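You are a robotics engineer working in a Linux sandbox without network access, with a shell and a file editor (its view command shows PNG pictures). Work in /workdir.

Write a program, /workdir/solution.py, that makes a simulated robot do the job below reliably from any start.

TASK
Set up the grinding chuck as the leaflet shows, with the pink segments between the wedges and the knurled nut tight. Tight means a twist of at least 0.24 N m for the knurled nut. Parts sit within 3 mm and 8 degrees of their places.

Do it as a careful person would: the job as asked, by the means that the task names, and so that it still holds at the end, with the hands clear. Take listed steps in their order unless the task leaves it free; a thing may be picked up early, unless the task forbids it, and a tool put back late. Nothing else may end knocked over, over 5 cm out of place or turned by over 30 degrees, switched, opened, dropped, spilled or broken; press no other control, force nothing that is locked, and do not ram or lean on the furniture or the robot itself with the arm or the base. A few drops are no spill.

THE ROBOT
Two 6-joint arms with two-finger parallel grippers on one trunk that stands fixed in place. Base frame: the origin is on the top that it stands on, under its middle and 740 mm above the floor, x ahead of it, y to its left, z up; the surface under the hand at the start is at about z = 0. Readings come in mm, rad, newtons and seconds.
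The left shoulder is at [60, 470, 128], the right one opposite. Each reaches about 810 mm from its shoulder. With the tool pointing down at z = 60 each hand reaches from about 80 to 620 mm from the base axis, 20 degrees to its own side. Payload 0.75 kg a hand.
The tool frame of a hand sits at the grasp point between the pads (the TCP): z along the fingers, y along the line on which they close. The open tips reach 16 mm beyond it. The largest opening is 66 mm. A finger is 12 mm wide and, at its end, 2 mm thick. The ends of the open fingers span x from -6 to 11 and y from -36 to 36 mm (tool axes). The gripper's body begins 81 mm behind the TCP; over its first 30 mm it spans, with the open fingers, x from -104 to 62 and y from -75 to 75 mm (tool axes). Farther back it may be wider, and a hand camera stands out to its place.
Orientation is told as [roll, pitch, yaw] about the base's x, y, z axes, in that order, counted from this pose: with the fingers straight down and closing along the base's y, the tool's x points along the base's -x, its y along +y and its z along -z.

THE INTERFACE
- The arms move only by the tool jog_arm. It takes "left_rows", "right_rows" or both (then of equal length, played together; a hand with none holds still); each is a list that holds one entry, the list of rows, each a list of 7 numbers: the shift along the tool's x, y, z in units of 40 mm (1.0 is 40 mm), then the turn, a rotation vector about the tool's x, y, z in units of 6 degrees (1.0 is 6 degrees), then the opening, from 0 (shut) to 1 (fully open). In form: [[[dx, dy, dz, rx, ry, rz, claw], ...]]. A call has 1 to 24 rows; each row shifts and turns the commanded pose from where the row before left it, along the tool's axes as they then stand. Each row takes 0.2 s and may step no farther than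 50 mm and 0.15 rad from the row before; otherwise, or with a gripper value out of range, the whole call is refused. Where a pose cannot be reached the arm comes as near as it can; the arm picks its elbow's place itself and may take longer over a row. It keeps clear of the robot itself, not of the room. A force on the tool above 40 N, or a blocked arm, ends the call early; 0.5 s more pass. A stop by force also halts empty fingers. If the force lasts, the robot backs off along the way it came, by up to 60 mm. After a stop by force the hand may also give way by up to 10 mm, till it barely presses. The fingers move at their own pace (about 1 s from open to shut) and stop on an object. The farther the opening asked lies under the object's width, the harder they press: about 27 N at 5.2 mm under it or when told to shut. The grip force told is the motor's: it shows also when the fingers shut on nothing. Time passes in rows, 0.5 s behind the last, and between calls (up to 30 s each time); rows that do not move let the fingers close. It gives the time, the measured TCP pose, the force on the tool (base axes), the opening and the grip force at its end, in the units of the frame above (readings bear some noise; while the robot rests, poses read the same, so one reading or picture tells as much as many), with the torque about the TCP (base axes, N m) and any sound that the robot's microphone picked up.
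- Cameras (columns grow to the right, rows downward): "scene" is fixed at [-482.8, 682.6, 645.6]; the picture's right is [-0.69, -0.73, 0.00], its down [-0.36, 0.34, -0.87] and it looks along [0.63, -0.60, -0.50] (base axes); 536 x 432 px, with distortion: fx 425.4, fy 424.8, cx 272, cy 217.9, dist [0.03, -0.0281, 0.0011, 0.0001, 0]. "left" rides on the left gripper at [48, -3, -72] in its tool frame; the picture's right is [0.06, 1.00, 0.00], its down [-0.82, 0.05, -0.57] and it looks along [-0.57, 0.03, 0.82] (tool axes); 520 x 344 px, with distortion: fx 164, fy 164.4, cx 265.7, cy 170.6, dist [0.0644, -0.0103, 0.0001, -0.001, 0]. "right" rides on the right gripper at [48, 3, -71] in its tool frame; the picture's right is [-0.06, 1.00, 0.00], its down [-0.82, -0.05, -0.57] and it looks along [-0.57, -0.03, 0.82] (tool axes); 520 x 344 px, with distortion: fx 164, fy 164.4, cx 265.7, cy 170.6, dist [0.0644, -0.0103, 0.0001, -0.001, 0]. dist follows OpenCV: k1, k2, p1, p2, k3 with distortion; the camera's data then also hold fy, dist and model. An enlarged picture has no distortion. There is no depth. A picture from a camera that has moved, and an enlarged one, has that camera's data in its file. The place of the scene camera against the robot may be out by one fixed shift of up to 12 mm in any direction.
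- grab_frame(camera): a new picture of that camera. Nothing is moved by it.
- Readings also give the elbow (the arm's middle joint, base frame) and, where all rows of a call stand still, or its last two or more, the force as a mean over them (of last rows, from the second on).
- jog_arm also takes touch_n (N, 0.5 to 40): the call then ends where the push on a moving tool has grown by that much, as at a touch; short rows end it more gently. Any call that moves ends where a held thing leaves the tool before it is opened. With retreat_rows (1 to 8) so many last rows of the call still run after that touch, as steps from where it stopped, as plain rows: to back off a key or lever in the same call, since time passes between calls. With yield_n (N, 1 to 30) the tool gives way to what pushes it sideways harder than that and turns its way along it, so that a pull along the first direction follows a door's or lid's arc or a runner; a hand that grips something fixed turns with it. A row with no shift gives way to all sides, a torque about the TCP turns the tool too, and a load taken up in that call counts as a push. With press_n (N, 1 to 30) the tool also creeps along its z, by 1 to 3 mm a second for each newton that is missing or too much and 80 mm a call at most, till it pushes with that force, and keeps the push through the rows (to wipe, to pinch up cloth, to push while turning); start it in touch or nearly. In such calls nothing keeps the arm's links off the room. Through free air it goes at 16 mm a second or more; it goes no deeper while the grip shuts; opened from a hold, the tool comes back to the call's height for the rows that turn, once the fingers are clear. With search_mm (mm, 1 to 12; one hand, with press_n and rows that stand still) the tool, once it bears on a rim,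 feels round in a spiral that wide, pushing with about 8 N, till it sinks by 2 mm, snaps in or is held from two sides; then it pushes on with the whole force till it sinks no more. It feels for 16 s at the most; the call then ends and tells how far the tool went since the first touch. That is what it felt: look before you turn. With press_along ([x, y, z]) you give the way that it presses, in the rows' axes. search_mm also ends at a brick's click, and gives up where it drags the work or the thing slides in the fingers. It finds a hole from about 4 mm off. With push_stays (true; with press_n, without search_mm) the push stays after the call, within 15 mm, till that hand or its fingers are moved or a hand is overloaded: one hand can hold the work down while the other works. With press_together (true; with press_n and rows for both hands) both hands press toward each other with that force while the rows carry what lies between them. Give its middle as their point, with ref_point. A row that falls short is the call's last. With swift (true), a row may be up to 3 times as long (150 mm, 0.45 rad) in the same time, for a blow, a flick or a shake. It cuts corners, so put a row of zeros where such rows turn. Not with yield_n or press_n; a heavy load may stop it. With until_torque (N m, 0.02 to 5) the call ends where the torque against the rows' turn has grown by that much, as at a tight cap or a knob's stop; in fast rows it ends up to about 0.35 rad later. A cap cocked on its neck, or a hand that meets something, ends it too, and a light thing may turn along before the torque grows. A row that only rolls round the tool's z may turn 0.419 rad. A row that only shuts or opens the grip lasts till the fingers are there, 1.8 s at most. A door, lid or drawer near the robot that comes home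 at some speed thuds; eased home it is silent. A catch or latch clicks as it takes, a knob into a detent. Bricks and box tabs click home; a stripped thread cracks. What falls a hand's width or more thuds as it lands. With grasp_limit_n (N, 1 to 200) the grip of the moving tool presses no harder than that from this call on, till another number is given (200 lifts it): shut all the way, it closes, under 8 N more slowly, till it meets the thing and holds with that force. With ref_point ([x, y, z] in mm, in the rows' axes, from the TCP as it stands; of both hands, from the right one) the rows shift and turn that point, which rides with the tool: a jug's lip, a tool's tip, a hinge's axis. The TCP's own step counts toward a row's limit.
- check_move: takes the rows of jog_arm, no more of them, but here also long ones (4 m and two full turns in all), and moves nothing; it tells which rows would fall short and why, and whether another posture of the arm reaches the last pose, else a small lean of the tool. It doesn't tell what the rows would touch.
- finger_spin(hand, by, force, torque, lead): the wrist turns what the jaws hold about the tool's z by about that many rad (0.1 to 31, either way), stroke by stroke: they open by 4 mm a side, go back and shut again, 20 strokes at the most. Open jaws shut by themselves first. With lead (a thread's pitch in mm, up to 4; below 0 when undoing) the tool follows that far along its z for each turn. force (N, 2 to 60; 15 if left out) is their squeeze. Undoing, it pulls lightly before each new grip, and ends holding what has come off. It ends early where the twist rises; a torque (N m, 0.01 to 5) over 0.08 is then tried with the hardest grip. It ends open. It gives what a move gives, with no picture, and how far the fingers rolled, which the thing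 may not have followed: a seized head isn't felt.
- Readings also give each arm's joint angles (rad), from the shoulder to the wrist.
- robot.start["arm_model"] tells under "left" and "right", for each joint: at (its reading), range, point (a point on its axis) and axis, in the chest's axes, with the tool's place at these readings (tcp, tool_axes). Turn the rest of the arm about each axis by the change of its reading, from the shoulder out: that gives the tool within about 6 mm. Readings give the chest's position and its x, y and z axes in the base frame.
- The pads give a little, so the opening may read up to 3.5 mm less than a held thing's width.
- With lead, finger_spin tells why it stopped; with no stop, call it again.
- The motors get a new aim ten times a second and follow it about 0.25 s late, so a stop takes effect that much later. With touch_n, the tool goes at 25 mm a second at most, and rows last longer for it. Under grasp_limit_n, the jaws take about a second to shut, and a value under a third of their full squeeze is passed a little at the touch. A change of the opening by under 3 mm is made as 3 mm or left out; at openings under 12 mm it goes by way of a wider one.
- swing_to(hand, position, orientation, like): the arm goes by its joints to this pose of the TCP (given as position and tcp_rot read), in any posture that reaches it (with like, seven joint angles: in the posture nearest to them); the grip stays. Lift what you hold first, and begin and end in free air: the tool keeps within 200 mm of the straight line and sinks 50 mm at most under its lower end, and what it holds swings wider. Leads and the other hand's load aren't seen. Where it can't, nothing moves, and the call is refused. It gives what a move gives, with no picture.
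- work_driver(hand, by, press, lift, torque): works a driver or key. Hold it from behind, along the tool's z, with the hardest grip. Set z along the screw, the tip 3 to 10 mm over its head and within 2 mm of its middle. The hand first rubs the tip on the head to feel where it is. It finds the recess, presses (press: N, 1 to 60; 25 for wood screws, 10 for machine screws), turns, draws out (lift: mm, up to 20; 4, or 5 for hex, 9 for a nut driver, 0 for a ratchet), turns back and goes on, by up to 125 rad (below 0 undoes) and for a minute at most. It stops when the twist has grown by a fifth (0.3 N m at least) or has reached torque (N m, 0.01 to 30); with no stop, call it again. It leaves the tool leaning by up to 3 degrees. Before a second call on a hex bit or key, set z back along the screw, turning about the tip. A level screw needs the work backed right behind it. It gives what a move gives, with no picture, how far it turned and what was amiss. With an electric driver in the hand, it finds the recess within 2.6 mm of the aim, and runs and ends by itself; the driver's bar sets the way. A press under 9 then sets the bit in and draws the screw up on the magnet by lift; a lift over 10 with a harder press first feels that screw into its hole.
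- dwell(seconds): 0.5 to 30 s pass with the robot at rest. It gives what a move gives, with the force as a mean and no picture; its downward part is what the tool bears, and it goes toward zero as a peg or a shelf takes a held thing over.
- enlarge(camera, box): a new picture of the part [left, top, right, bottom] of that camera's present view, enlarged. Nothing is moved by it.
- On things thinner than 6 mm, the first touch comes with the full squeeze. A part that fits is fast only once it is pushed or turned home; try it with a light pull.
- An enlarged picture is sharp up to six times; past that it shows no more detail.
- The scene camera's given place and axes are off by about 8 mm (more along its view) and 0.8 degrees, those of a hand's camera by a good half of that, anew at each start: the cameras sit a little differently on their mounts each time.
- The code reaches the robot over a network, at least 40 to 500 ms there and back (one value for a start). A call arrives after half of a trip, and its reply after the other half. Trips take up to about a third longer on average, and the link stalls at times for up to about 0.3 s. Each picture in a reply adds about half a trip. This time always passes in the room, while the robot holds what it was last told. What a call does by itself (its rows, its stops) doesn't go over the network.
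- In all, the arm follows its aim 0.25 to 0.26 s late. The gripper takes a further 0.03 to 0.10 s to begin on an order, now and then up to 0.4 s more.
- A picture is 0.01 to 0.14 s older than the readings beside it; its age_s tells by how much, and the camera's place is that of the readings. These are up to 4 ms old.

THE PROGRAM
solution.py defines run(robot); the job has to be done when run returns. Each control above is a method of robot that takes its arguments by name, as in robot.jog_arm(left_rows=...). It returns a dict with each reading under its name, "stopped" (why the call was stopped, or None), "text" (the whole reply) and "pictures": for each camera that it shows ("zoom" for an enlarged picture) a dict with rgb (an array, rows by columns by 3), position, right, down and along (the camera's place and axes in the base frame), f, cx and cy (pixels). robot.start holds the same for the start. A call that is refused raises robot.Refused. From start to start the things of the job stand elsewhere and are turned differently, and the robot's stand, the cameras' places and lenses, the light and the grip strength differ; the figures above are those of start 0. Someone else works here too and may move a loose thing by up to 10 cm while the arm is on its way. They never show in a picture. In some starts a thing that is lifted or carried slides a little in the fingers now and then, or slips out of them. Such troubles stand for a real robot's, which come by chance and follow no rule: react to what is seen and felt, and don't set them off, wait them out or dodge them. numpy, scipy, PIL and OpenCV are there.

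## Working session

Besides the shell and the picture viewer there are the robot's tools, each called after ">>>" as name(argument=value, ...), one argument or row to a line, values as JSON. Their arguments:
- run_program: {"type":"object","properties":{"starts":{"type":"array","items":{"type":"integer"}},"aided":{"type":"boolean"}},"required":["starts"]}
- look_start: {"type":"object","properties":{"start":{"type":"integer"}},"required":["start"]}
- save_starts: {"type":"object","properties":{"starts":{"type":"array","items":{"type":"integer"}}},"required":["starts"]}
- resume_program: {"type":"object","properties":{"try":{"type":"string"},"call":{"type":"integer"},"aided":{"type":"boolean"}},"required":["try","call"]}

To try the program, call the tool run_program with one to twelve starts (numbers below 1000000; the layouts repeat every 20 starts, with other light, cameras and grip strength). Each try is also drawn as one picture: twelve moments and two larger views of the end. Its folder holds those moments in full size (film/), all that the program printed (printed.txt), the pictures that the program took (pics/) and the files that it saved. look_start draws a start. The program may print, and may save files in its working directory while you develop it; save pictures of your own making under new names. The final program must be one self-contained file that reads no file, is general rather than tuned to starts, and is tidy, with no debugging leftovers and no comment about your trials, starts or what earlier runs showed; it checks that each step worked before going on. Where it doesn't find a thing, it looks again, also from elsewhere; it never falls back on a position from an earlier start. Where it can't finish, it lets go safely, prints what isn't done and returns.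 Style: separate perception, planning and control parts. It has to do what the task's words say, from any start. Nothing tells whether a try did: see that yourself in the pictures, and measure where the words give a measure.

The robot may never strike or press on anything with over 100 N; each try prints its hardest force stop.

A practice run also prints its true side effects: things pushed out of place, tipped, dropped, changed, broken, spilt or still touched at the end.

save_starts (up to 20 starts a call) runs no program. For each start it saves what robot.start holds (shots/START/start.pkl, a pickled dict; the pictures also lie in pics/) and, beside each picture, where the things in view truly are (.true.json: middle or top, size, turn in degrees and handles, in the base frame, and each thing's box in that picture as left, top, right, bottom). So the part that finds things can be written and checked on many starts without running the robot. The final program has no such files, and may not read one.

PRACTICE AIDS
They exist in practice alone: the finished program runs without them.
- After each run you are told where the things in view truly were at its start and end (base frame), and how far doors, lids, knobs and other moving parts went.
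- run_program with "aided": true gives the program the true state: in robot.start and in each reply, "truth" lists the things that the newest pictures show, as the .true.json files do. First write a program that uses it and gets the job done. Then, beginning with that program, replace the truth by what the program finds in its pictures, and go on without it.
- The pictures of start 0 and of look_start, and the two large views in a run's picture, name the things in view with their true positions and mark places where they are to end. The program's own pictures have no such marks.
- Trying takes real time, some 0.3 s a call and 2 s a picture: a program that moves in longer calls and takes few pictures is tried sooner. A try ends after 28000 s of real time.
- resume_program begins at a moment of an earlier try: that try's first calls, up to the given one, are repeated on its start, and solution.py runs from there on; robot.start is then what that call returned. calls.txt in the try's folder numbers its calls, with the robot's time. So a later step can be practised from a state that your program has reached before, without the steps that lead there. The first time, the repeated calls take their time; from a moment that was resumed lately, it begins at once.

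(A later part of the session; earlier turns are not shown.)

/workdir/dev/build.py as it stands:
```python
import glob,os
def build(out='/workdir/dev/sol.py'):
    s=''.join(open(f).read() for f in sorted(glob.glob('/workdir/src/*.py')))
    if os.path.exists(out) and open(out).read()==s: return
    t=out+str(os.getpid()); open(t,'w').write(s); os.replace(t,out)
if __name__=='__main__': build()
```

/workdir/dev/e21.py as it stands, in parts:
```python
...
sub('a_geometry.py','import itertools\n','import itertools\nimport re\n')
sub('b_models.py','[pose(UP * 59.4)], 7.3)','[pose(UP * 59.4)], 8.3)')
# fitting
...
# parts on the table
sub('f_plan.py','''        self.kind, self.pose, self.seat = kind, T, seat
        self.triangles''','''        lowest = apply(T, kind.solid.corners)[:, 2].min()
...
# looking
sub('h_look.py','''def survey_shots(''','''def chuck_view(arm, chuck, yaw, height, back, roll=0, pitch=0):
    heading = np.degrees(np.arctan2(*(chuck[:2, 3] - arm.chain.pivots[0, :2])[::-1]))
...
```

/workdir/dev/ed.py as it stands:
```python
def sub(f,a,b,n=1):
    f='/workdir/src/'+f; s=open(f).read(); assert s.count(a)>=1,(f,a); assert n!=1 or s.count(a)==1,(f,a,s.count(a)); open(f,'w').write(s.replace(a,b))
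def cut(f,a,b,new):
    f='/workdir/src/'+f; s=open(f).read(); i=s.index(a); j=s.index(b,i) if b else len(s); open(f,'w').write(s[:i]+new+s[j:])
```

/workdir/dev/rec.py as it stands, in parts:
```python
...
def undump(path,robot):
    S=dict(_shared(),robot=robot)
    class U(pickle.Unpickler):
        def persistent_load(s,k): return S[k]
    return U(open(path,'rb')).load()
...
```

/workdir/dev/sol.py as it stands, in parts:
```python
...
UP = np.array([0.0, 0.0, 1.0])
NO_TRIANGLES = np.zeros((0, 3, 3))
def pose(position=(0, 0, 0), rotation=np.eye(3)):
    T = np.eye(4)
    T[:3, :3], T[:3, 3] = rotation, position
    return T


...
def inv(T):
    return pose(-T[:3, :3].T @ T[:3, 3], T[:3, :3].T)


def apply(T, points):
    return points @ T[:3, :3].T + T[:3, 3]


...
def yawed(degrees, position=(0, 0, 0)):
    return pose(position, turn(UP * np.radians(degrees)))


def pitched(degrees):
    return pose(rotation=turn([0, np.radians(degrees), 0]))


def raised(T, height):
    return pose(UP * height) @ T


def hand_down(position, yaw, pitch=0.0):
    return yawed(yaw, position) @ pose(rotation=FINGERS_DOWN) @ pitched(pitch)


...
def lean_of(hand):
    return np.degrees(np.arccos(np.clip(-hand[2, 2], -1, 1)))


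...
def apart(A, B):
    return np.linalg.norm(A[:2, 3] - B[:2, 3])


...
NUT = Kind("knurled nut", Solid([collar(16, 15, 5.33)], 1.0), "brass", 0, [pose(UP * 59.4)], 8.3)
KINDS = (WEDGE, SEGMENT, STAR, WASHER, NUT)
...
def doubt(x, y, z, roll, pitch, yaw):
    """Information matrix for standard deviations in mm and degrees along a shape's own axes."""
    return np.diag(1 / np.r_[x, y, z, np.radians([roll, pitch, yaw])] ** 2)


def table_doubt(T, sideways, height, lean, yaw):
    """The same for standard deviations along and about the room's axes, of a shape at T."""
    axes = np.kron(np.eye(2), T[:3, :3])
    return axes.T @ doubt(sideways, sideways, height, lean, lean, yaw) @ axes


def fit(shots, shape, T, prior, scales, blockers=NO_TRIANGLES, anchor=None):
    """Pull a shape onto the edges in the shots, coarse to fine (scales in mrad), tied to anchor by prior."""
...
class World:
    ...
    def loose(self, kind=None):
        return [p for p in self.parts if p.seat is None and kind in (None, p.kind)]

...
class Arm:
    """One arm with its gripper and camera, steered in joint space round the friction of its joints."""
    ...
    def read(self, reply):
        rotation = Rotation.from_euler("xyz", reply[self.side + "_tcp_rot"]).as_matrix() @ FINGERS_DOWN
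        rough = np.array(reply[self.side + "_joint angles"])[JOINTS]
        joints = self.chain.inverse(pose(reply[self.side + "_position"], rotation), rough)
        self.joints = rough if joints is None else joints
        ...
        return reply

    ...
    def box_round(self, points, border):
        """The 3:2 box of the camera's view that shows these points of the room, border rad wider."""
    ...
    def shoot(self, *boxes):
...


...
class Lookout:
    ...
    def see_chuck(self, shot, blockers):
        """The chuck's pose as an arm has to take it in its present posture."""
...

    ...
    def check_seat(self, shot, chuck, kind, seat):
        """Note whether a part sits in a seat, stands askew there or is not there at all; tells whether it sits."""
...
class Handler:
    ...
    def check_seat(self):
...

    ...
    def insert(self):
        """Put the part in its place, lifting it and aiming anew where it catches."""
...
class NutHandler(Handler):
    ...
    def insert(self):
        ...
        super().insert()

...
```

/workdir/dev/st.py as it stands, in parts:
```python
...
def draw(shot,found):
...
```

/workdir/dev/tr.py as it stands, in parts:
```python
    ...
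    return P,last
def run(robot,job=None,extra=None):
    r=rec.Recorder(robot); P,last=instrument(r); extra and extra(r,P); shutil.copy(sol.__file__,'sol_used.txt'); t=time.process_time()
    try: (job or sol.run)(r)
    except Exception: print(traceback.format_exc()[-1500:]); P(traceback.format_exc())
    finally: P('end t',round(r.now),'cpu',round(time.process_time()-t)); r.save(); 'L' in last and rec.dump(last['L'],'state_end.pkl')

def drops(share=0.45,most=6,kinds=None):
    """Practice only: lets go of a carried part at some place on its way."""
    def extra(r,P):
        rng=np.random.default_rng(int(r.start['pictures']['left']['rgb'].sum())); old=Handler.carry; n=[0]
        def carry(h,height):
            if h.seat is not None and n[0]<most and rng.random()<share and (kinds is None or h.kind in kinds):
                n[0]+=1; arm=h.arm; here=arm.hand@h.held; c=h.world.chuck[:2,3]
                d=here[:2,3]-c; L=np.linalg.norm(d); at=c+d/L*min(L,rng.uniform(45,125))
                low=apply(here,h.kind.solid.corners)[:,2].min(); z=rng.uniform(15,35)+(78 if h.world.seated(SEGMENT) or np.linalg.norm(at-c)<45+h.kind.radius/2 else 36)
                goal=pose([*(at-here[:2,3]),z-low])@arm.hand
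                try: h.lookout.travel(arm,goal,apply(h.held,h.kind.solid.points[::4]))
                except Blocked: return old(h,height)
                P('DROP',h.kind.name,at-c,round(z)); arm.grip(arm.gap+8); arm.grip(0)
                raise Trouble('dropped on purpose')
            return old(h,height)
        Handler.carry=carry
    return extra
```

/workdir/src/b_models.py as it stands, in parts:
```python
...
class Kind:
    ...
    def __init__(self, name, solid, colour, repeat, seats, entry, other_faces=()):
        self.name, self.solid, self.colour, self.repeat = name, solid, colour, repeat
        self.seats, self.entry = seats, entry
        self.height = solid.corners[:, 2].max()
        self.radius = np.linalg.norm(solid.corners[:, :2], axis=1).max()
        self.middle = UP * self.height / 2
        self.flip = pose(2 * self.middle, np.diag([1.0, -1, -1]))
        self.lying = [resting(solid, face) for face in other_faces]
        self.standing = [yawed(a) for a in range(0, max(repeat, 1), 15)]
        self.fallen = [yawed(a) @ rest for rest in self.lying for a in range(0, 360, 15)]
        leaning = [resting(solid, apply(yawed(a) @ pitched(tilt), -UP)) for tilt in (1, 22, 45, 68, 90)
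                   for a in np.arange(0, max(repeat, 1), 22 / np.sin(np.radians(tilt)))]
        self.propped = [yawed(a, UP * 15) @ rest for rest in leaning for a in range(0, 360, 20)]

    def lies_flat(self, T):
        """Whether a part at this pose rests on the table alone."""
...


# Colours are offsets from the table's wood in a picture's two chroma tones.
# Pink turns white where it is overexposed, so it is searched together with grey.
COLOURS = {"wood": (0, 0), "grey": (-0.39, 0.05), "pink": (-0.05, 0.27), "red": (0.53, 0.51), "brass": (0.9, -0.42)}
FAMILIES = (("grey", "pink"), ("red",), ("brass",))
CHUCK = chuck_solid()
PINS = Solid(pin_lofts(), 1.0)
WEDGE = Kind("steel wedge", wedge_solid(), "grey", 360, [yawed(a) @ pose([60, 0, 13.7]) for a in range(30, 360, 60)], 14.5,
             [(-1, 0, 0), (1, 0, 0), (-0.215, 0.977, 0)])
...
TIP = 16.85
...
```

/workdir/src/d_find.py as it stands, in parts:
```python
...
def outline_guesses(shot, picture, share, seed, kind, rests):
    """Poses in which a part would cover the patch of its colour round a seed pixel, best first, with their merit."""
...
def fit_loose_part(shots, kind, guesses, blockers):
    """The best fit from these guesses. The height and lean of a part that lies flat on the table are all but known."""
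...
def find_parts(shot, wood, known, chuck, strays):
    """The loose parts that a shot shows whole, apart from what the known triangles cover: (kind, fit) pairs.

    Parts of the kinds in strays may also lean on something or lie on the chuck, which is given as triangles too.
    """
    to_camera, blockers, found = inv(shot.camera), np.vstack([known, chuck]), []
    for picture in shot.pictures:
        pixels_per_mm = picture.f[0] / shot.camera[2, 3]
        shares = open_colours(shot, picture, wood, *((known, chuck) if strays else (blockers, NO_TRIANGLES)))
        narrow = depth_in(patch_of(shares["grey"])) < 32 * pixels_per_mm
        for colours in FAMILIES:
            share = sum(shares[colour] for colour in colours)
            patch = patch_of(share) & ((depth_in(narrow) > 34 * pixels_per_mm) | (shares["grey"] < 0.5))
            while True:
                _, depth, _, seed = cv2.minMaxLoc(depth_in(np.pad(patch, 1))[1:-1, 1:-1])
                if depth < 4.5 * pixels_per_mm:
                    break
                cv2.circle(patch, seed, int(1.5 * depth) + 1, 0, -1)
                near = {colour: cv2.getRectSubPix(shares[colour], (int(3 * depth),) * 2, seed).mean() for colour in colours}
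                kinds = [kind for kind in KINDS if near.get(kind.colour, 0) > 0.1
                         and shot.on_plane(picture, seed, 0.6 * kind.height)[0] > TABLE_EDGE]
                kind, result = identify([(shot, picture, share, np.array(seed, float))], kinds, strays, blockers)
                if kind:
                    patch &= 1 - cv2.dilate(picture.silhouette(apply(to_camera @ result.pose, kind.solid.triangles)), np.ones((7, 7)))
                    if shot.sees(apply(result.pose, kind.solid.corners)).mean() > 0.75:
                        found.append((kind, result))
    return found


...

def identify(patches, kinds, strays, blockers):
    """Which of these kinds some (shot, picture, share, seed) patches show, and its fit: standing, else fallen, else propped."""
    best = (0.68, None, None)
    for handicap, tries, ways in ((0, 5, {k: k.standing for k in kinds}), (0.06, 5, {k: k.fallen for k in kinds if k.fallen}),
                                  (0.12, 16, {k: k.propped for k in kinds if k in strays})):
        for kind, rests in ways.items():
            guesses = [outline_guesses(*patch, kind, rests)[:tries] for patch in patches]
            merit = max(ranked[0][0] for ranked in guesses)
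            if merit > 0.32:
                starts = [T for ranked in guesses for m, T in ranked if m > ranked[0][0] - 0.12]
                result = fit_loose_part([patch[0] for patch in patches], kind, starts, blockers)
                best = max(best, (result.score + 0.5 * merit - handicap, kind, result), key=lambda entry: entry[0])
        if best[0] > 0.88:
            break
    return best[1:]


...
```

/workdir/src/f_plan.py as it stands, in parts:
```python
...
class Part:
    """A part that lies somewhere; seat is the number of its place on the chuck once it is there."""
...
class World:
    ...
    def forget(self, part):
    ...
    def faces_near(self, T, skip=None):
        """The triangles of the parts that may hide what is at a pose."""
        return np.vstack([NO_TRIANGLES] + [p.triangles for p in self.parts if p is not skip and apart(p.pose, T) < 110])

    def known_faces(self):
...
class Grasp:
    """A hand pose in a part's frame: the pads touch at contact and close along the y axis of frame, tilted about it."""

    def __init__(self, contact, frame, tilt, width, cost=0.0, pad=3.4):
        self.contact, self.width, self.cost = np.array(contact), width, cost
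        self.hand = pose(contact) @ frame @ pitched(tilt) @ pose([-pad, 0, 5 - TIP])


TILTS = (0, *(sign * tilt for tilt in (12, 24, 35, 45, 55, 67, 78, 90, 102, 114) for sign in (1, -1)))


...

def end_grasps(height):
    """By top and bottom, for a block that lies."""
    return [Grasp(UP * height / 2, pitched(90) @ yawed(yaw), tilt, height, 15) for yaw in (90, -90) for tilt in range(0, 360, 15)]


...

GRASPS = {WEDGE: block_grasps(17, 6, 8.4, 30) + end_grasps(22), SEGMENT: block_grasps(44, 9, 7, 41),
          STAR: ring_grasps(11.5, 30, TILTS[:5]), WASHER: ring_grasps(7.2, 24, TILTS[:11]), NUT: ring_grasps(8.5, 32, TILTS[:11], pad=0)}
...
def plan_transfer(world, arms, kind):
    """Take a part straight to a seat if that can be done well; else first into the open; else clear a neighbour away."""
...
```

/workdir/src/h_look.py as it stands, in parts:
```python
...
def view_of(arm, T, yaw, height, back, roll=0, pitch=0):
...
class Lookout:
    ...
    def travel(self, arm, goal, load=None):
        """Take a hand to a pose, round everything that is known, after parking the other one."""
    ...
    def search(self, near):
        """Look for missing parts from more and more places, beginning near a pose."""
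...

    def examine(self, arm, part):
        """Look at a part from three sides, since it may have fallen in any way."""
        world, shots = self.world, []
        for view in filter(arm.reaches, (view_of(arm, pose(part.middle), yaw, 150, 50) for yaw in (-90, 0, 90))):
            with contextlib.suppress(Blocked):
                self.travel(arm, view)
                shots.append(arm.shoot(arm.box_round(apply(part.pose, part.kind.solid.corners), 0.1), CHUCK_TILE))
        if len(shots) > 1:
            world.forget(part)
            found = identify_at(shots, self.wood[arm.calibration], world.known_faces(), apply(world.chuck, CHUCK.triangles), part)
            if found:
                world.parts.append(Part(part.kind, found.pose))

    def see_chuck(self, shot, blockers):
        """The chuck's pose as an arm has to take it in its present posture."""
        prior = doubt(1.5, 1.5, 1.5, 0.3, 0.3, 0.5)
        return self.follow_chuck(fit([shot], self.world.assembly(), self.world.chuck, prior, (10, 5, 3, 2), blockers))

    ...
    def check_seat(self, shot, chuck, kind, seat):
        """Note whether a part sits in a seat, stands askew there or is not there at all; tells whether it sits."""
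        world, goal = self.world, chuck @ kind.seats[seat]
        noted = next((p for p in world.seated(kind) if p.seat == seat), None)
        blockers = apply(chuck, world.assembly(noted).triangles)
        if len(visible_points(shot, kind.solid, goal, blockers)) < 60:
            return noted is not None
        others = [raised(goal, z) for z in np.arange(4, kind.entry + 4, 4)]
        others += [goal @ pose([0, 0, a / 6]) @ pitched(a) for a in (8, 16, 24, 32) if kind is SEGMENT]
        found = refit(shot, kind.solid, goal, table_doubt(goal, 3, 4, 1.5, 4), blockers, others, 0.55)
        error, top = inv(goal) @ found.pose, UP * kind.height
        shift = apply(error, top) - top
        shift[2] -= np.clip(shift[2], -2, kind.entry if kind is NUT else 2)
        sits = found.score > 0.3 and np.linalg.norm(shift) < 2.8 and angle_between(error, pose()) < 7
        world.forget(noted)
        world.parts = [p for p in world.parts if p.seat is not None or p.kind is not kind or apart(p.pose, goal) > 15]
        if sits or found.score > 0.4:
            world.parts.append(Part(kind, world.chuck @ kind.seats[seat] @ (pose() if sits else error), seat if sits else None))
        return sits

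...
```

View /workdir/v/c.png

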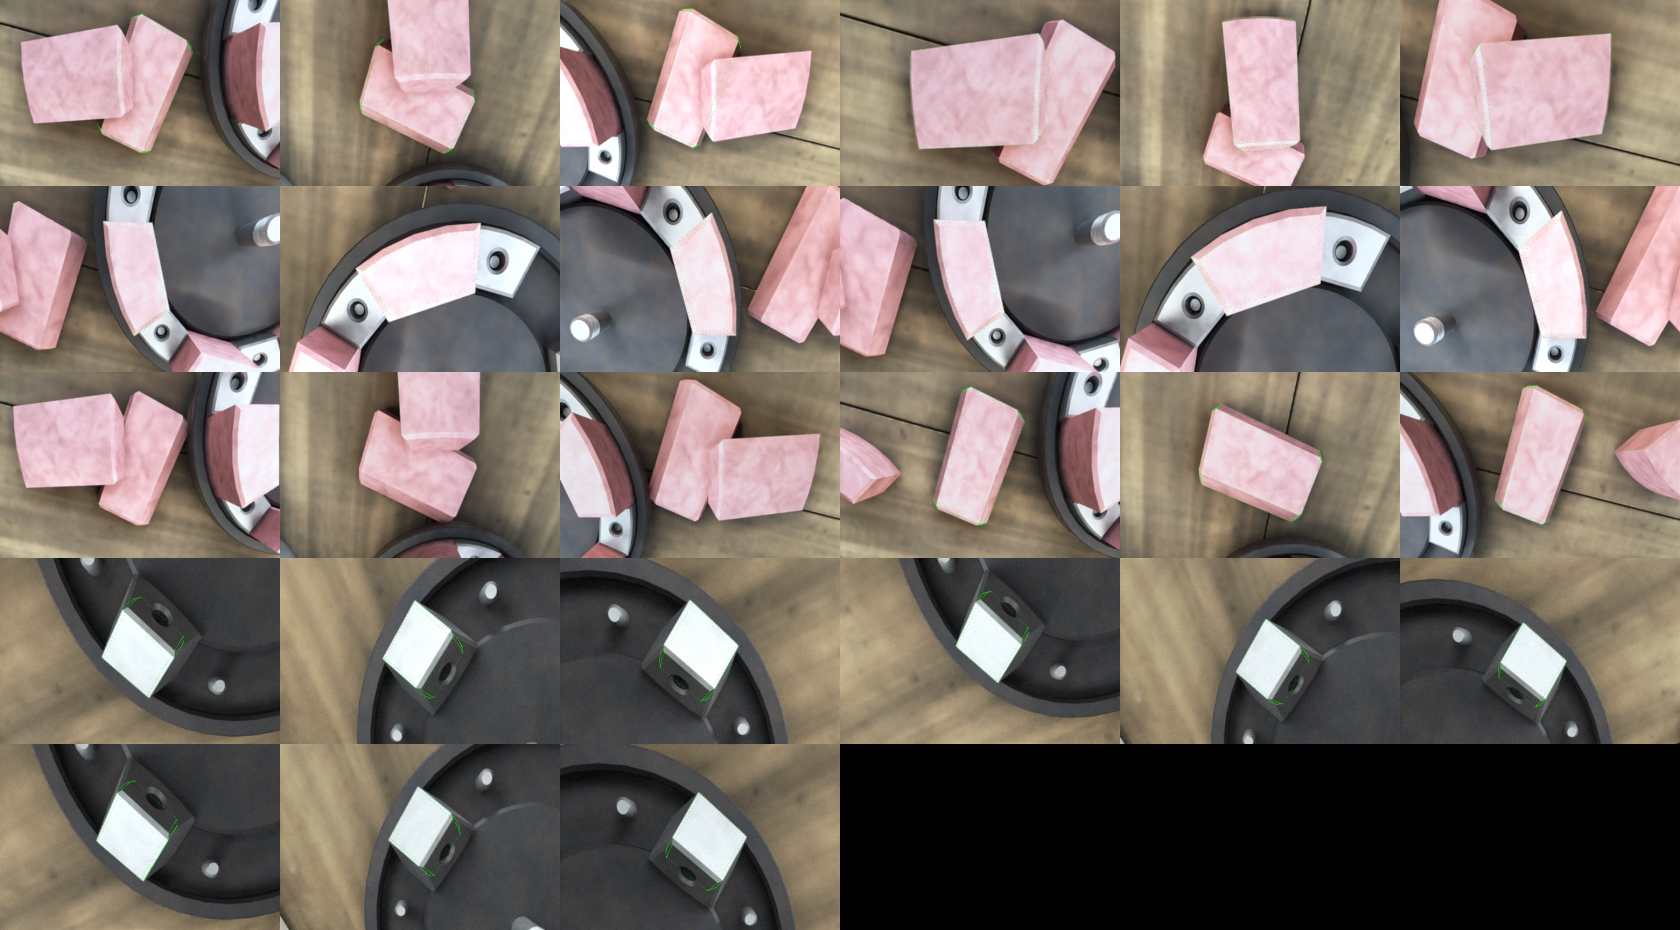

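```bash
cd /workdir; cat > /tmp/e5.py <<'EOF'
import sys; sys.path.insert(0,'/workdir/dev')
from ed import *
sub('b_models.py','''for tilt in (1, 22, 45, 68, 90)
                   for a in np.arange(0, max(repeat, 1), 22 / np.sin(np.radians(tilt)))]
        self.propped = [yawed(a, UP * 15) @ rest for rest in leaning for a in range(0, 360, 20)]''','''for tilt in (1, 30, 60, 90)
                   for a in np.arange(0, max(repeat, 1), 30 / np.sin(np.radians(tilt)))]
        self.propped = [yawed(a, UP * 10) @ rest for rest in leaning for a in range(0, 360, 30)]''')
sub('b_models.py','''# Pink turns white where it is overexposed, so it is searched together with grey.
''','')
sub('b_models.py','FAMILIES = (("grey", "pink"), ("red",), ("brass",))\n','')
sub('d_find.py','''        for colours in FAMILIES:
''','''        # Pink turns white where it is overexposed, so it is searched together with grey.
        for colours in (("grey", "pink"), ("red",), ("brass",)):
''')
sub('d_find.py','identify([(shot, picture, share, np.array(seed, float))], kinds, strays, blockers)','identify(shot, picture, share, np.array(seed, float), kinds, strays, blockers)')
cut('d_find.py','def identify(','','''def identify(shot, picture, share, seed, kinds, strays, blockers):
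    """Which of these kinds the patch round a seed pixel is, and its fit: standing, else fallen, else, of strays, propped."""
    best = (0.68, None, None)
    for handicap, tries, ways in ((0, 5, {k: k.standing for k in kinds}), (0.06, 5, {k: k.fallen for k in kinds}),
                                  (0.1, 12, {k: k.propped for k in kinds if k in strays})):
        for kind, rests in ways.items():
            guesses = outline_guesses(shot, picture, share, seed, kind, rests)
            if guesses and guesses[0][0] > 0.32:
                merit = guesses[0][0]
                result = fit_loose_part([shot], kind, [T for m, T in guesses[:tries] if m > merit - 0.12], blockers)
                best = max(best, (result.score + 0.5 * merit - handicap, kind, result), key=lambda entry: entry[0])
        if best[0] > 0.88:
            break
    return best[1:]


def fit_any_way(shots, kind, T, blockers):
    """The fit, in shots from several sides, of a part that is about where T has it but may lie quite otherwise."""
    best = fit_loose_part(shots, kind, [T], blockers)
    if best.score > 0.62 and kind.lies_flat(T):
        return best
    guesses = [pose(apply(T, kind.middle) - apply(rest, kind.middle)) @ rest for rest in kind.propped]
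    rough = sorted((fit(shots, kind.solid, guess, doubt(10, 10, 10, 15, 15, 15), (25, 14, 8)) for guess in guesses), key=lambda f: -f.score)
    rival = fit_loose_part(shots, kind, [f.pose for f in rough[:12]], blockers)
    return rival if rival.score > best.score + 0.03 else best
''')
cut('h_look.py','    def examine','    def see_chuck','''    def examine(self, arm, part):
        """Look at a part from three sides, since it may have fallen in any way."""
        world, shots = self.world, []
        for view in filter(arm.reaches, (view_of(arm, pose(part.middle), yaw, 130, -10) for yaw in (-110, 0, 110))):
            with contextlib.suppress(Blocked):
                self.travel(arm, view)
                shots.append(arm.shoot(arm.box_round(apply(part.pose, part.kind.solid.corners), 0.1)))
        if len(shots) > 1:
            world.forget(part)
            found = fit_any_way(shots, part.kind, part.pose, world.faces_near(part.pose))
            if found.score > 0.42:
                world.parts.append(Part(part.kind, found.pose))

''')
sub('h_look.py','table_doubt(goal, 3, 4, 1.5, 4)','table_doubt(goal, 3, 1, 1.5, 4)')
sub('f_plan.py','''closing''','''closing''',n=0) if 0 else None
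sub('f_plan.py','''    """A hand pose in a part's frame: the pads touch at contact and close along the y axis of frame, tilted about it."""

    def __init__(self, contact, frame, tilt, width, cost=0.0, pad=3.4):
        self.contact, self.width, self.cost = np.array(contact), width, cost
        self.hand = pose(contact) @ frame @ pitched(tilt) @ pose([-pad, 0, 5 - TIP])
''','''    """A hand pose in a part's frame: the pads touch at contact and close along the y axis of frame, tilted about it.

    The fingertips reach beyond contact by depth.
    """

    def __init__(self, contact, frame, tilt, width, cost=0.0, pad=3.4, depth=5):
        self.contact, self.width, self.cost = np.array(contact), width, cost
        self.hand = pose(contact) @ frame @ pitched(tilt) @ pose([-pad, 0, depth - TIP])
''')
sub('f_plan.py','''def end_grasps(height):
    """By top and bottom, for a block that lies."""
    return [Grasp(UP * height / 2, pitched(90) @ yawed(yaw), tilt, height, 15) for yaw in (90, -90) for tilt in range(0, 360, 15)]
''','''def stray_wedge_grasps():
    """For a wedge that lies: by top and bottom; and, where it lies deep, with the very fingertips."""
    ends, faces = [pitched(90) @ yawed(yaw) for yaw in (90, -90)], [hand_down([0, 0, 0], yaw) for yaw in (90, -90)]
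    ways = ((ends, 22, 15, 5), (ends, 22, 35, -1), (faces, 20.5, 35, -1))
    return [Grasp(WEDGE.middle, frame, tilt, width, cost, depth=depth)
            for frames, width, cost, depth in ways for frame in frames for tilt in range(0, 360, 15)]
''')
sub('f_plan.py','end_grasps(22)','stray_wedge_grasps()')
sub('f_plan.py','''        """The triangles of the parts that may hide what is at a pose."""
        return np.vstack([NO_TRIANGLES] + [p.triangles for p in self.parts if p is not skip and apart(p.pose, T) < 110])
''','''        """The triangles of the parts that may hide what is at a pose."""
        return np.vstack([NO_TRIANGLES] + [p.triangles for p in self.parts if p is not skip and apart(p.pose, T) < 110])
''')
EOF
python3 /tmp/e5.py && python3 dev/build.py
cat > dev/ex.py <<'EOF'
"""examine offline: ex.py run [call ...] (PLAN=1 also plans)"""
from st import *
import glob,re,os
d='/workdir/runs/'+sys.argv[1]; log,_=pickle.load(open(d+'/log.pkl','rb')); ims=[]
calls=[int(a) for a in sys.argv[2:]] or sorted(int(re.search(r'exam_(\d+)',f)[1]) for f in glob.glob(d+'/exam_*'))
for c in calls:
    L,arm,part=rec.undump(f'{d}/exam_{c}.pkl',None); w=L.world; w.forget(part); k=part.kind
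    S=list(shots(log,L,c+1,c+int(os.environ.get('N',7))))[:3]; truth=[t for s in S for t in s[2]]; S=[s[1] for s in S]
    if len(S)<2: continue
    t=time.time(); f=fit_any_way(S,k,part.pose,w.faces_near(part.pose))
    T=min([t for t in truth if t['name'].split()[-1]==k.name.split()[-1]],key=lambda t:np.linalg.norm(t['centre']-part.middle))
    print(c,round(time.time()-t),k.name,f and (round(float(f.score),2),apply(f.pose,k.middle),round(180-lean_of(f.pose)),round(float(apply(f.pose,k.solid.corners)[:,2].min()),1)),T['centre'],T['tilt'],flush=True)
    ims+=[cv2.resize(draw(s,[(k,f.pose)])[0],(420,280),interpolation=cv2.INTER_AREA) for s in S]
    if os.environ.get('PLAN'):
        w.parts.append(Part(k,f.pose)); t=time.time()
        try: x=plan_transfer(w,L.arms,k); print('   plan',round(time.time()-t),x.arm.side,x.part.middle,x.seat,round(x.cost),x.grasp.width,x.grasp.cost,round(lean_of(x.start@x.grasp.hand)),round(lean_of(x.goal@x.grasp.hand)))
        except Trouble as e: print('   plan',round(time.time()-t),e)
ims=ims[:12]; ims+=[ims[0]*0]*(-len(ims)%3); cv2.imwrite('/workdir/v/a.png',np.vstack([np.hstack(ims[i:i+3]) for i in range(0,len(ims),3)]))
EOF
cd dev; export OMP_NUM_THREADS=1 PLAN=1 N=10; timeout 550 python3 ex.py 026_start3 418 > /tmp/o1 & timeout 550 python3 ex.py 026_start22 108;  timeout 400 python3 ex.py 026_start1 749 1546; wait; cat /tmp/o1
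```

```text
108 25 steel wedge (0.8, array([197.9, -50.2,  28.2]), 54, 14.3) [194.0, -50.0, 28.0] 54
   plan 2 right [197.9 -50.2  28.2] 3 36 27 25 30 24
749 19 pink segment (0.68, array([114.2, 146.8,  21.8]), 109, -0.3) [113.0, 146.0, 22.0] 109
   plan 0 left [137.6  50.7  32.2] 2 2 20.5 0 1 0
1546 16 pink segment (0.66, array([120.2, 101.5,  12.4]), 90, 1.8) [119.0, 101.0, 11.0] 90
   plan 1 left [119.4 144.1  21. ] None 31 41 14 20 55
418 17 steel wedge (0.7, array([108.5,   3.4,  27.5]), 87, 11.7) [104.0, 1.0, 29.0] 95
   plan 1 left [108.5   3.4  27.5] None 66 20.3 10 42 45
```

```bash
cd /workdir/dev; cat > cs.py <<'EOF'
from st import *
import glob,re,collections
R=collections.defaultdict(list); last={}
old=sol.refit
def rf(*a,**k): last['f']=old(*a,**k); return last['f']
sol.refit=rf
for d in sorted(glob.glob(f'/workdir/runs/{sys.argv[1]}')):
    log,_=pickle.load(open(d+'/log.pkl','rb')); tr=open(d+'/trace.txt').read()
    for c,name,seat in re.findall(r'(\d+)  seat (\w+) (\d) True[^\n]*\n\1 ==',tr):
        c=int(c); seat=int(seat)
        if log[c-1][0]!='enlarge': continue
        for dz in (0,4,7):
            h=rec.undump(f'{d}/state_{c}.pkl',None); L=h.lookout; w=L.world; k=[k for k in KINDS if k.name.endswith(name)][0]
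            s=list(shots(log,L,c-1,c))[0][1]; w.parts=[p for p in w.parts if not(p.kind is k and p.seat==seat)]
            ch=L.see_chuck(s,apply(w.chuck@k.seats[seat],k.solid.triangles)); keep=k.seats[seat]; k.seats[seat]=raised(keep,-dz)
            ok=L.check_seat(s,ch,k,seat); k.seats[seat]=keep
            R[name,dz].append((ok,last['f'].score,(inv(ch@keep)@last['f'].pose)[2,3]))
for k,v in sorted(R.items()): v=np.array(v,float); print(k,len(v),'ok',int(v[:,0].sum()),'score min/med',np.round([v[:,1].min(),np.median(v[:,1])],2).tolist(),'z',np.percentile(v[:,2],[0,50,100]))
EOF
export OMP_NUM_THREADS=1; timeout 550 python3 cs.py '024_start15[059]' > /tmp/o1 & timeout 550 python3 cs.py '023_start14[025]'; wait; cat /tmp/o1
```

```text
('clamp', 0) 3 ok 3 score min/med [0.57, 0.66] z [-0.   0.4  0.6]
('clamp', 4) 3 ok 3 score min/med [0.57, 0.66] z [-0.2  0.2  0.4]
('clamp', 7) 3 ok 0 score min/med [0.57, 0.64] z [-0.4  0.1  0.4]
('nut', 0) 3 ok 3 score min/med [0.79, 0.82] z [5.9 6.  6.4]
('nut', 4) 3 ok 2 score min/med [0.81, 0.85] z [6.6 7.  7.3]
('nut', 7) 3 ok 0 score min/med [0.82, 0.85] z [6.7 6.7 7. ]
('segment', 0) 13 ok 13 score min/med [0.61, 0.7] z [-0.5  0.2  0.8]
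('segment', 4) 13 ok 12 score min/med [0.59, 0.68] z [-1.4 -0.5 -0.2]
('segment', 7) 13 ok 0 score min/med [0.53, 0.63] z [-2.8 -0.9  1.1]
('washer', 0) 3 ok 3 score min/med [0.74, 0.77] z [0.1 0.7 0.7]
('washer', 4) 3 ok 3 score min/med [0.68, 0.74] z [-1.2 -1.1 -0.9]
('washer', 7) 3 ok 1 score min/med [0.62, 0.74] z [-3.4  1.   1. ]
('wedge', 0) 18 ok 18 score min/med [0.79, 0.86] z [-0.1  0.2  1. ]
('wedge', 4) 18 ok 18 score min/med [0.76, 0.83] z [-1.  -0.7  0.4]
('wedge', 7) 18 ok 0 score min/med [0.7, 0.78] z [-2.1 -1.5 -0.5]
('clamp', 0) 3 ok 3 score min/med [0.49, 0.58] z [0.8 0.8 1.2]
('clamp', 4) 3 ok 2 score min/med [0.46, 0.56] z [-0.1  0.6  0.8]
('clamp', 7) 3 ok 0 score min/med [0.46, 0.56] z [-0.4  0.5  0.7]
('nut', 0) 3 ok 2 score min/med [0.65, 0.77] z [5.3 7.9 8.3]
('nut', 4) 3 ok 0 score min/med [0.77, 0.77] z [7.9 7.9 7.9]
('nut', 7) 3 ok 0 score min/med [0.77, 0.78] z [7.5 7.6 7.9]
('segment', 0) 14 ok 14 score min/med [0.65, 0.73] z [-0.2  0.1  0.9]
('segment', 4) 14 ok 14 score min/med [0.62, 0.7] z [-1.  -0.6  0.3]
('segment', 7) 14 ok 1 score min/med [0.55, 0.64] z [-2.4 -1.2  0.7]
('washer', 0) 3 ok 3 score min/med [0.72, 0.73] z [-0.1  0.4  0.6]
('washer', 4) 3 ok 3 score min/med [0.68, 0.69] z [-1.3 -1.2 -0.6]
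('washer', 7) 3 ok 1 score min/med [0.62, 0.72] z [-3.   0.7  0.8]
('wedge', 0) 18 ok 18 score min/med [0.76, 0.81] z [0.1 0.4 1.2]
('wedge', 4) 18 ok 18 score min/med [0.72, 0.79] z [-0.6 -0.3  0.5]
('wedge', 7) 18 ok 0 score min/med [0.65, 0.75] z [-1.5 -1.2 -0.3]
```

```bash
cd /workdir; cat > /tmp/e6.py <<'EOF'
import sys; sys.path.insert(0,'/workdir/dev')
from ed import *
sub('h_look.py','table_doubt(goal, 3, 1, 1.5, 4)','table_doubt(goal, 3, 4 if kind is NUT else 2, 1.5, 4)')
sub('h_look.py','''        shift = apply(error, top) - top
        shift[2] -= np.clip(shift[2], -2, kind.entry if kind is NUT else 2)
''','''        shift, eye = apply(error, top) - top, apply(inv(goal), shot.camera[:3, 3]) - top
        # No part lies below its seat: one that seems to was only taken to be too far away.
        shift -= eye / eye[2] * min(shift[2], 0)
        shift[2] -= min(shift[2], kind.entry if kind is NUT else 2)
''')
EOF
python3 /tmp/e6.py && python3 dev/build.py; cd dev; export OMP_NUM_THREADS=1; timeout 550 python3 cs.py '023_start14[025]' | grep ", 0)"
python3 - <<'EOF'
s=open('/workdir/dev/tr.py').read()
s=s.replace("at=c+d/L*min(L,rng.uniform(45,125))","at=c+d/L*min(L,rng.uniform(*span))").replace("def drops(share=0.45,most=6,kinds=None):","def drops(share=0.3,most=5,kinds=None,span=(65,135)):")
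s=s.replace("                low=apply(here","                if rng.random()<0.3 and h.world.loose(): o=min(h.world.loose(),key=lambda p:apart(p.pose,here)); at=o.middle[:2]+rng.uniform(-25,25,2)\n                low=apply(here")
s=s.replace("def run(robot,job=None,extra=None):\n","class Enough(BaseException): pass\ndef run(robot,job=None,extra=None,limit=1500):\n")
s=s.replace("    try: (job or sol.run)(r)\n","    shoot=Arm.shoot\n    def limited(a,*b):\n        if len(r.log)>limit: raise Enough()\n        return shoot(a,*b)\n    Arm.shoot=limited\n    try: (job or sol.run)(r)\n    except Enough: print('cut off by harness')\n")
open('/workdir/dev/tr.py','w').write(s)
EOF
```

```text
('clamp', 0) 3 ok 3 score min/med [0.57, 0.66] z [-0.   0.4  0.6]
('nut', 0) 3 ok 3 score min/med [0.82, 0.85] z [6.8 6.8 7.2]
('segment', 0) 13 ok 13 score min/med [0.61, 0.7] z [-0.6  0.3  1.1]
('washer', 0) 3 ok 3 score min/med [0.75, 0.77] z [0.1 0.9 1. ]
('wedge', 0) 18 ok 18 score min/med [0.79, 0.86] z [-0.1  0.2  1.2]
```

>>> run_program(
  starts=[25,27,29,30],
  aided=true,
)

```text
start 25: the program ran to its end; ended at 1156 s after 868 calls; force stops 0; side effects: none; picture: runs/027_start25/film.png
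truly, at the start (base frame, mm): steel wedge middle [39.0, -145.0, 11.0], turned -11.0 degrees; grinding segment middle [-3.0, 112.0, 32.0], turned 26.0 degrees; steel wedge middle [61.0, -210.0, 11.0], turned 19.0 degrees; grinding segment middle [167.0, 268.0, 32.0], turned 11.0 degrees; steel wedge middle [-23.0, -192.0, 11.0], turned -2.0 degrees; grinding segment middle [-3.0, 227.0, 32.0], turned -20.0 degrees; steel wedge middle [154.0, -112.0, 11.0], turned -15.0 degrees; grinding segment middle [81.0, 122.0, 32.0], turned -46.0 degrees; steel wedge middle [122.0, -222.0, 11.0], turned -14.0 degrees; grinding segment middle [76.0, 237.0, 32.0], turned -84.0 degrees; steel wedge middle [152.0, -341.0, 11.0], turned -6.0 degrees; grinding segment middle [17.0, 292.0, 32.0], turned -157.0 degrees; star clamp middle [295.0, 320.0, 8.0], turned 116.0 degrees; thick washer middle [11.0, -253.0, 4.0], turned 117.0 degrees; knurled nut middle [213.0, -241.0, 8.0], turned -71.0 degrees; leaflet middle [378.0, -114.0, 133.0], turned -87.0 degrees
truly, at the end (base frame, mm): steel wedge middle [165.0, -61.0, 25.0], turned -90.0 degrees; grinding segment middle [195.0, 51.0, 46.0], turned 60.0 degrees; steel wedge middle [217.0, -31.0, 25.0], turned -30.0 degrees; grinding segment middle [195.0, -53.0, 46.0], turned -60.0 degrees; steel wedge middle [165.0, 59.0, 25.0], turned 90.0 degrees; grinding segment middle [136.0, 51.0, 46.0], turned 120.0 degrees; steel wedge middle [113.0, 29.0, 25.0], turned 149.0 degrees; grinding segment middle [225.0, -2.0, 46.0], turned 0.0 degrees; steel wedge middle [113.0, -30.0, 25.0], turned -149.0 degrees; grinding segment middle [136.0, -52.0, 46.0], turned -120.0 degrees; steel wedge middle [217.0, 29.0, 25.0], turned 30.0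 degrees; grinding segment middle [106.0, -1.0, 46.0], turned 180.0 degrees; star clamp middle [165.0, 0.0, 44.0], turned 90.0 degrees; thick washer middle [166.0, 0.0, 56.0], turned 114.0 degrees; knurled nut middle [165.0, -1.0, 67.0], turned 36.0 degrees; leaflet middle [378.0, -114.0, 133.0], turned -87.0 degrees
Trying again: dropped on purpose.
Trying again: the steel wedge is not where it was.
Trying again: the right arm stopped in row 5 (right hand): the held thing left the tool.
Trying again: dropped on purpose.

start 27: the program ran to its end; ended at 1442 s after 860 calls; force stops 0; side effects: none; picture: runs/027_start27/film.png
truly, at the start (base frame, mm): steel wedge middle [41.0, -89.0, 11.0], turned 85.0 degrees; grinding segment middle [20.0, 120.0, 32.0], turned -12.0 degrees; steel wedge middle [80.0, -159.0, 11.0], turned 17.0 degrees; grinding segment middle [148.0, 140.0, 32.0], turned 1.0 degrees; steel wedge middle [48.0, -288.0, 11.0], turned -14.0 degrees; grinding segment middle [22.0, 289.0, 32.0], turned 21.0 degrees; steel wedge middle [157.0, -167.0, 11.0], turned 46.0 degrees; grinding segment middle [96.0, 131.0, 32.0], turned -16.0 degrees; steel wedge middle [89.0, -228.0, 11.0], turned -11.0 degrees; grinding segment middle [212.0, 184.0, 32.0], turned -32.0 degrees; steel wedge middle [222.0, -223.0, 11.0], turned -45.0 degrees; grinding segment middle [4.0, 226.0, 32.0], turned -10.0 degrees; star clamp middle [224.0, 327.0, 8.0], turned 45.0 degrees; thick washer middle [-9.0, -227.0, 4.0], turned 22.0 degrees; knurled nut middle [187.0, -281.0, 8.0], turned 141.0 degrees; leaflet middle [371.0, -43.0, 133.0], turned -91.0 degrees
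truly, at the end (base frame, mm): steel wedge middle [217.0, -30.0, 25.0], turned -29.0 degrees; grinding segment middle [225.0, -1.0, 46.0], turned 0.0 degrees; steel wedge middle [165.0, -59.0, 25.0], turned -90.0 degrees; grinding segment middle [195.0, -51.0, 46.0], turned -60.0 degrees; steel wedge middle [114.0, -30.0, 25.0], turned -151.0 degrees; grinding segment middle [195.0, 52.0, 46.0], turned 60.0 degrees; steel wedge middle [114.0, 30.0, 25.0], turned 150.0 degrees; grinding segment middle [136.0, -52.0, 46.0], turned -120.0 degrees; steel wedge middle [165.0, 60.0, 25.0], turned 91.0 degrees; grinding segment middle [106.0, 1.0, 46.0], turned 180.0 degrees; steel wedge middle [217.0, 30.0, 25.0], turned 30.0 degrees; grinding segment middle [136.0, 52.0, 46.0], turned 120.0 degrees; star clamp middle [165.0, 1.0, 44.0], turned 30.0 degrees; thick washer middle [165.0, 1.0, 56.0], turned 21.0 degrees; knurled nut middle [165.0, 0.0, 67.0], turned -109.0 degrees; leaflet middle [371.0, -43.0, 133.0], turned -91.0 degrees
Trying again: dropped on purpose.
Trying again: dropped on purpose.
Trying again: the steel wedge is not where it was.
Trying again: dropped on purpose.
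Trying again: the right arm fell short of its target.
Trying again: the right arm fell short of its target.

start 29: the program ran to its end; ended at 1607 s after 1039 calls; force stops 0; side effects: none; picture: runs/027_start29/film.png
truly, at the start (base frame, mm): steel wedge middle [60.0, -152.0, 11.0], turned 92.0 degrees; grinding segment middle [4.0, 124.0, 32.0], turned 27.0 degrees; steel wedge middle [22.0, -202.0, 11.0], turned 6.0 degrees; grinding segment middle [18.0, 222.0, 32.0], turned 8.0 degrees; steel wedge middle [174.0, -337.0, 11.0], turned -3.0 degrees; grinding segment middle [21.0, 325.0, 32.0], turned -1.0 degrees; steel wedge middle [139.0, -156.0, 11.0], turned -48.0 degrees; grinding segment middle [61.0, 124.0, 32.0], turned -37.0 degrees; steel wedge middle [115.0, -208.0, 11.0], turned 14.0 degrees; grinding segment middle [174.0, 120.0, 32.0], turned -3.0 degrees; steel wedge middle [178.0, -242.0, 11.0], turned -43.0 degrees; grinding segment middle [147.0, 332.0, 32.0], turned -24.0 degrees; star clamp middle [274.0, 323.0, 8.0], turned -31.0 degrees; thick washer middle [-12.0, -88.0, 4.0], turned -165.0 degrees; knurled nut middle [217.0, -132.0, 8.0], turned -125.0 degrees; leaflet middle [372.0, -10.0, 133.0], turned -92.0 degrees
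truly, at the end (base frame, mm): steel wedge middle [114.0, 29.0, 25.0], turned 150.0 degrees; grinding segment middle [105.0, -1.0, 46.0], turned -180.0 degrees; steel wedge middle [113.0, -30.0, 25.0], turned -150.0 degrees; grinding segment middle [224.0, 0.0, 46.0], turned 1.0 degrees; steel wedge middle [217.0, 30.0, 25.0], turned 30.0 degrees; grinding segment middle [194.0, 52.0, 46.0], turned 60.0 degrees; steel wedge middle [217.0, -30.0, 25.0], turned -30.0 degrees; grinding segment middle [135.0, -51.0, 46.0], turned -120.0 degrees; steel wedge middle [165.0, -60.0, 25.0], turned -90.0 degrees; grinding segment middle [135.0, 52.0, 46.0], turned 120.0 degrees; steel wedge middle [165.0, 60.0, 25.0], turned 90.0 degrees; grinding segment middle [195.0, -52.0, 46.0], turned -60.0 degrees; star clamp middle [164.0, 0.0, 44.0], turned -90.0 degrees; knurled nut middle [165.0, 0.0, 67.0], turned -42.0 degrees; leaflet middle [372.0, -10.0, 133.0], turned -92.0 degrees; chuck body middle [165.0, 0.0, 34.0], turned -90.0 degrees
Trying again: dropped on purpose.
Trying again: the steel wedge is not where it was.
Trying again: the right arm stopped in row 7 (right hand): the held thing left the tool.
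Trying again: dropped on purpose.
Trying again: there is less room round the pink segment than it seemed.
Trying again: there is less room round the pink segment than it seemed.
Trying again: there is less room round the pink segment than it seemed.
Trying again: there is less room round the pink segment than it seemed.
Trying again: there is less room round the pink segment than it seemed.
Trying again: there is less room round the pink segment than it seemed.
Trying again: there is less room round the pink segment than it seemed.
Trying again: there is less room round the pink segment than it seemed.
Trying again: there is less room round the pink segment than it seemed.
Trying again: there is less room round the pink segment than it seemed.
Trying again: the left arm stopped in row 7 (left hand): the held thing left the tool.

start 30: the program ran to its end; ended at 1359 s after 815 calls; force stops 0; side effects: none; picture: runs/027_start30/film.png
truly, at the start (base frame, mm): steel wedge middle [46.0, -115.0, 11.0], turned 137.0 degrees; grinding segment middle [51.0, 91.0, 32.0], turned -179.0 degrees; steel wedge middle [53.0, -202.0, 11.0], turned 139.0 degrees; grinding segment middle [0.0, 148.0, 32.0], turned -2.0 degrees; steel wedge middle [-2.0, -229.0, 11.0], turned -80.0 degrees; grinding segment middle [48.0, 236.0, 32.0], turned -17.0 degrees; steel wedge middle [204.0, -218.0, 11.0], turned 22.0 degrees; grinding segment middle [101.0, 80.0, 32.0], turned -16.0 degrees; steel wedge middle [67.0, -267.0, 11.0], turned 86.0 degrees; grinding segment middle [159.0, 94.0, 32.0], turned -7.0 degrees; steel wedge middle [228.0, -381.0, 11.0], turned -13.0 degrees; grinding segment middle [-4.0, 222.0, 32.0], turned 18.0 degrees; star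 clamp middle [203.0, 232.0, 8.0], turned -81.0 degrees; thick washer middle [221.0, -164.0, 4.0], turned -99.0 degrees; knurled nut middle [172.0, -278.0, 8.0], turned -83.0 degrees; leaflet middle [369.0, -131.0, 133.0], turned -87.0 degrees
truly, at the end (base frame, mm): steel wedge middle [113.0, -81.0, 25.0], turned -150.0 degrees; grinding segment middle [135.0, -104.0, 46.0], turned -120.0 degrees; steel wedge middle [113.0, -21.0, 25.0], turned 150.0 degrees; grinding segment middle [135.0, 1.0, 46.0], turned 120.0 degrees; steel wedge middle [216.0, -81.0, 25.0], turned -30.0 degrees; grinding segment middle [195.0, 0.0, 46.0], turned 60.0 degrees; steel wedge middle [217.0, -22.0, 25.0], turned 30.0 degrees; grinding segment middle [193.0, -102.0, 46.0], turned -60.0 degrees; steel wedge middle [165.0, 8.0, 25.0], turned 89.0 degrees; grinding segment middle [105.0, -52.0, 46.0], turned -180.0 degrees; steel wedge middle [164.0, -111.0, 25.0], turned -90.0 degrees; grinding segment middle [225.0, -52.0, 46.0], turned 0.0 degrees; star clamp middle [165.0, -52.0, 44.0], turned -90.0 degrees; knurled nut middle [165.0, -51.0, 67.0], turned 20.0 degrees; leaflet middle [369.0, -131.0, 133.0], turned -87.0 degrees; chuck body middle [165.0, -51.0, 34.0], turned -90.0 degrees
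Trying again: the steel wedge is not where it was.
Trying again: dropped on purpose.
Trying again: dropped on purpose.
```

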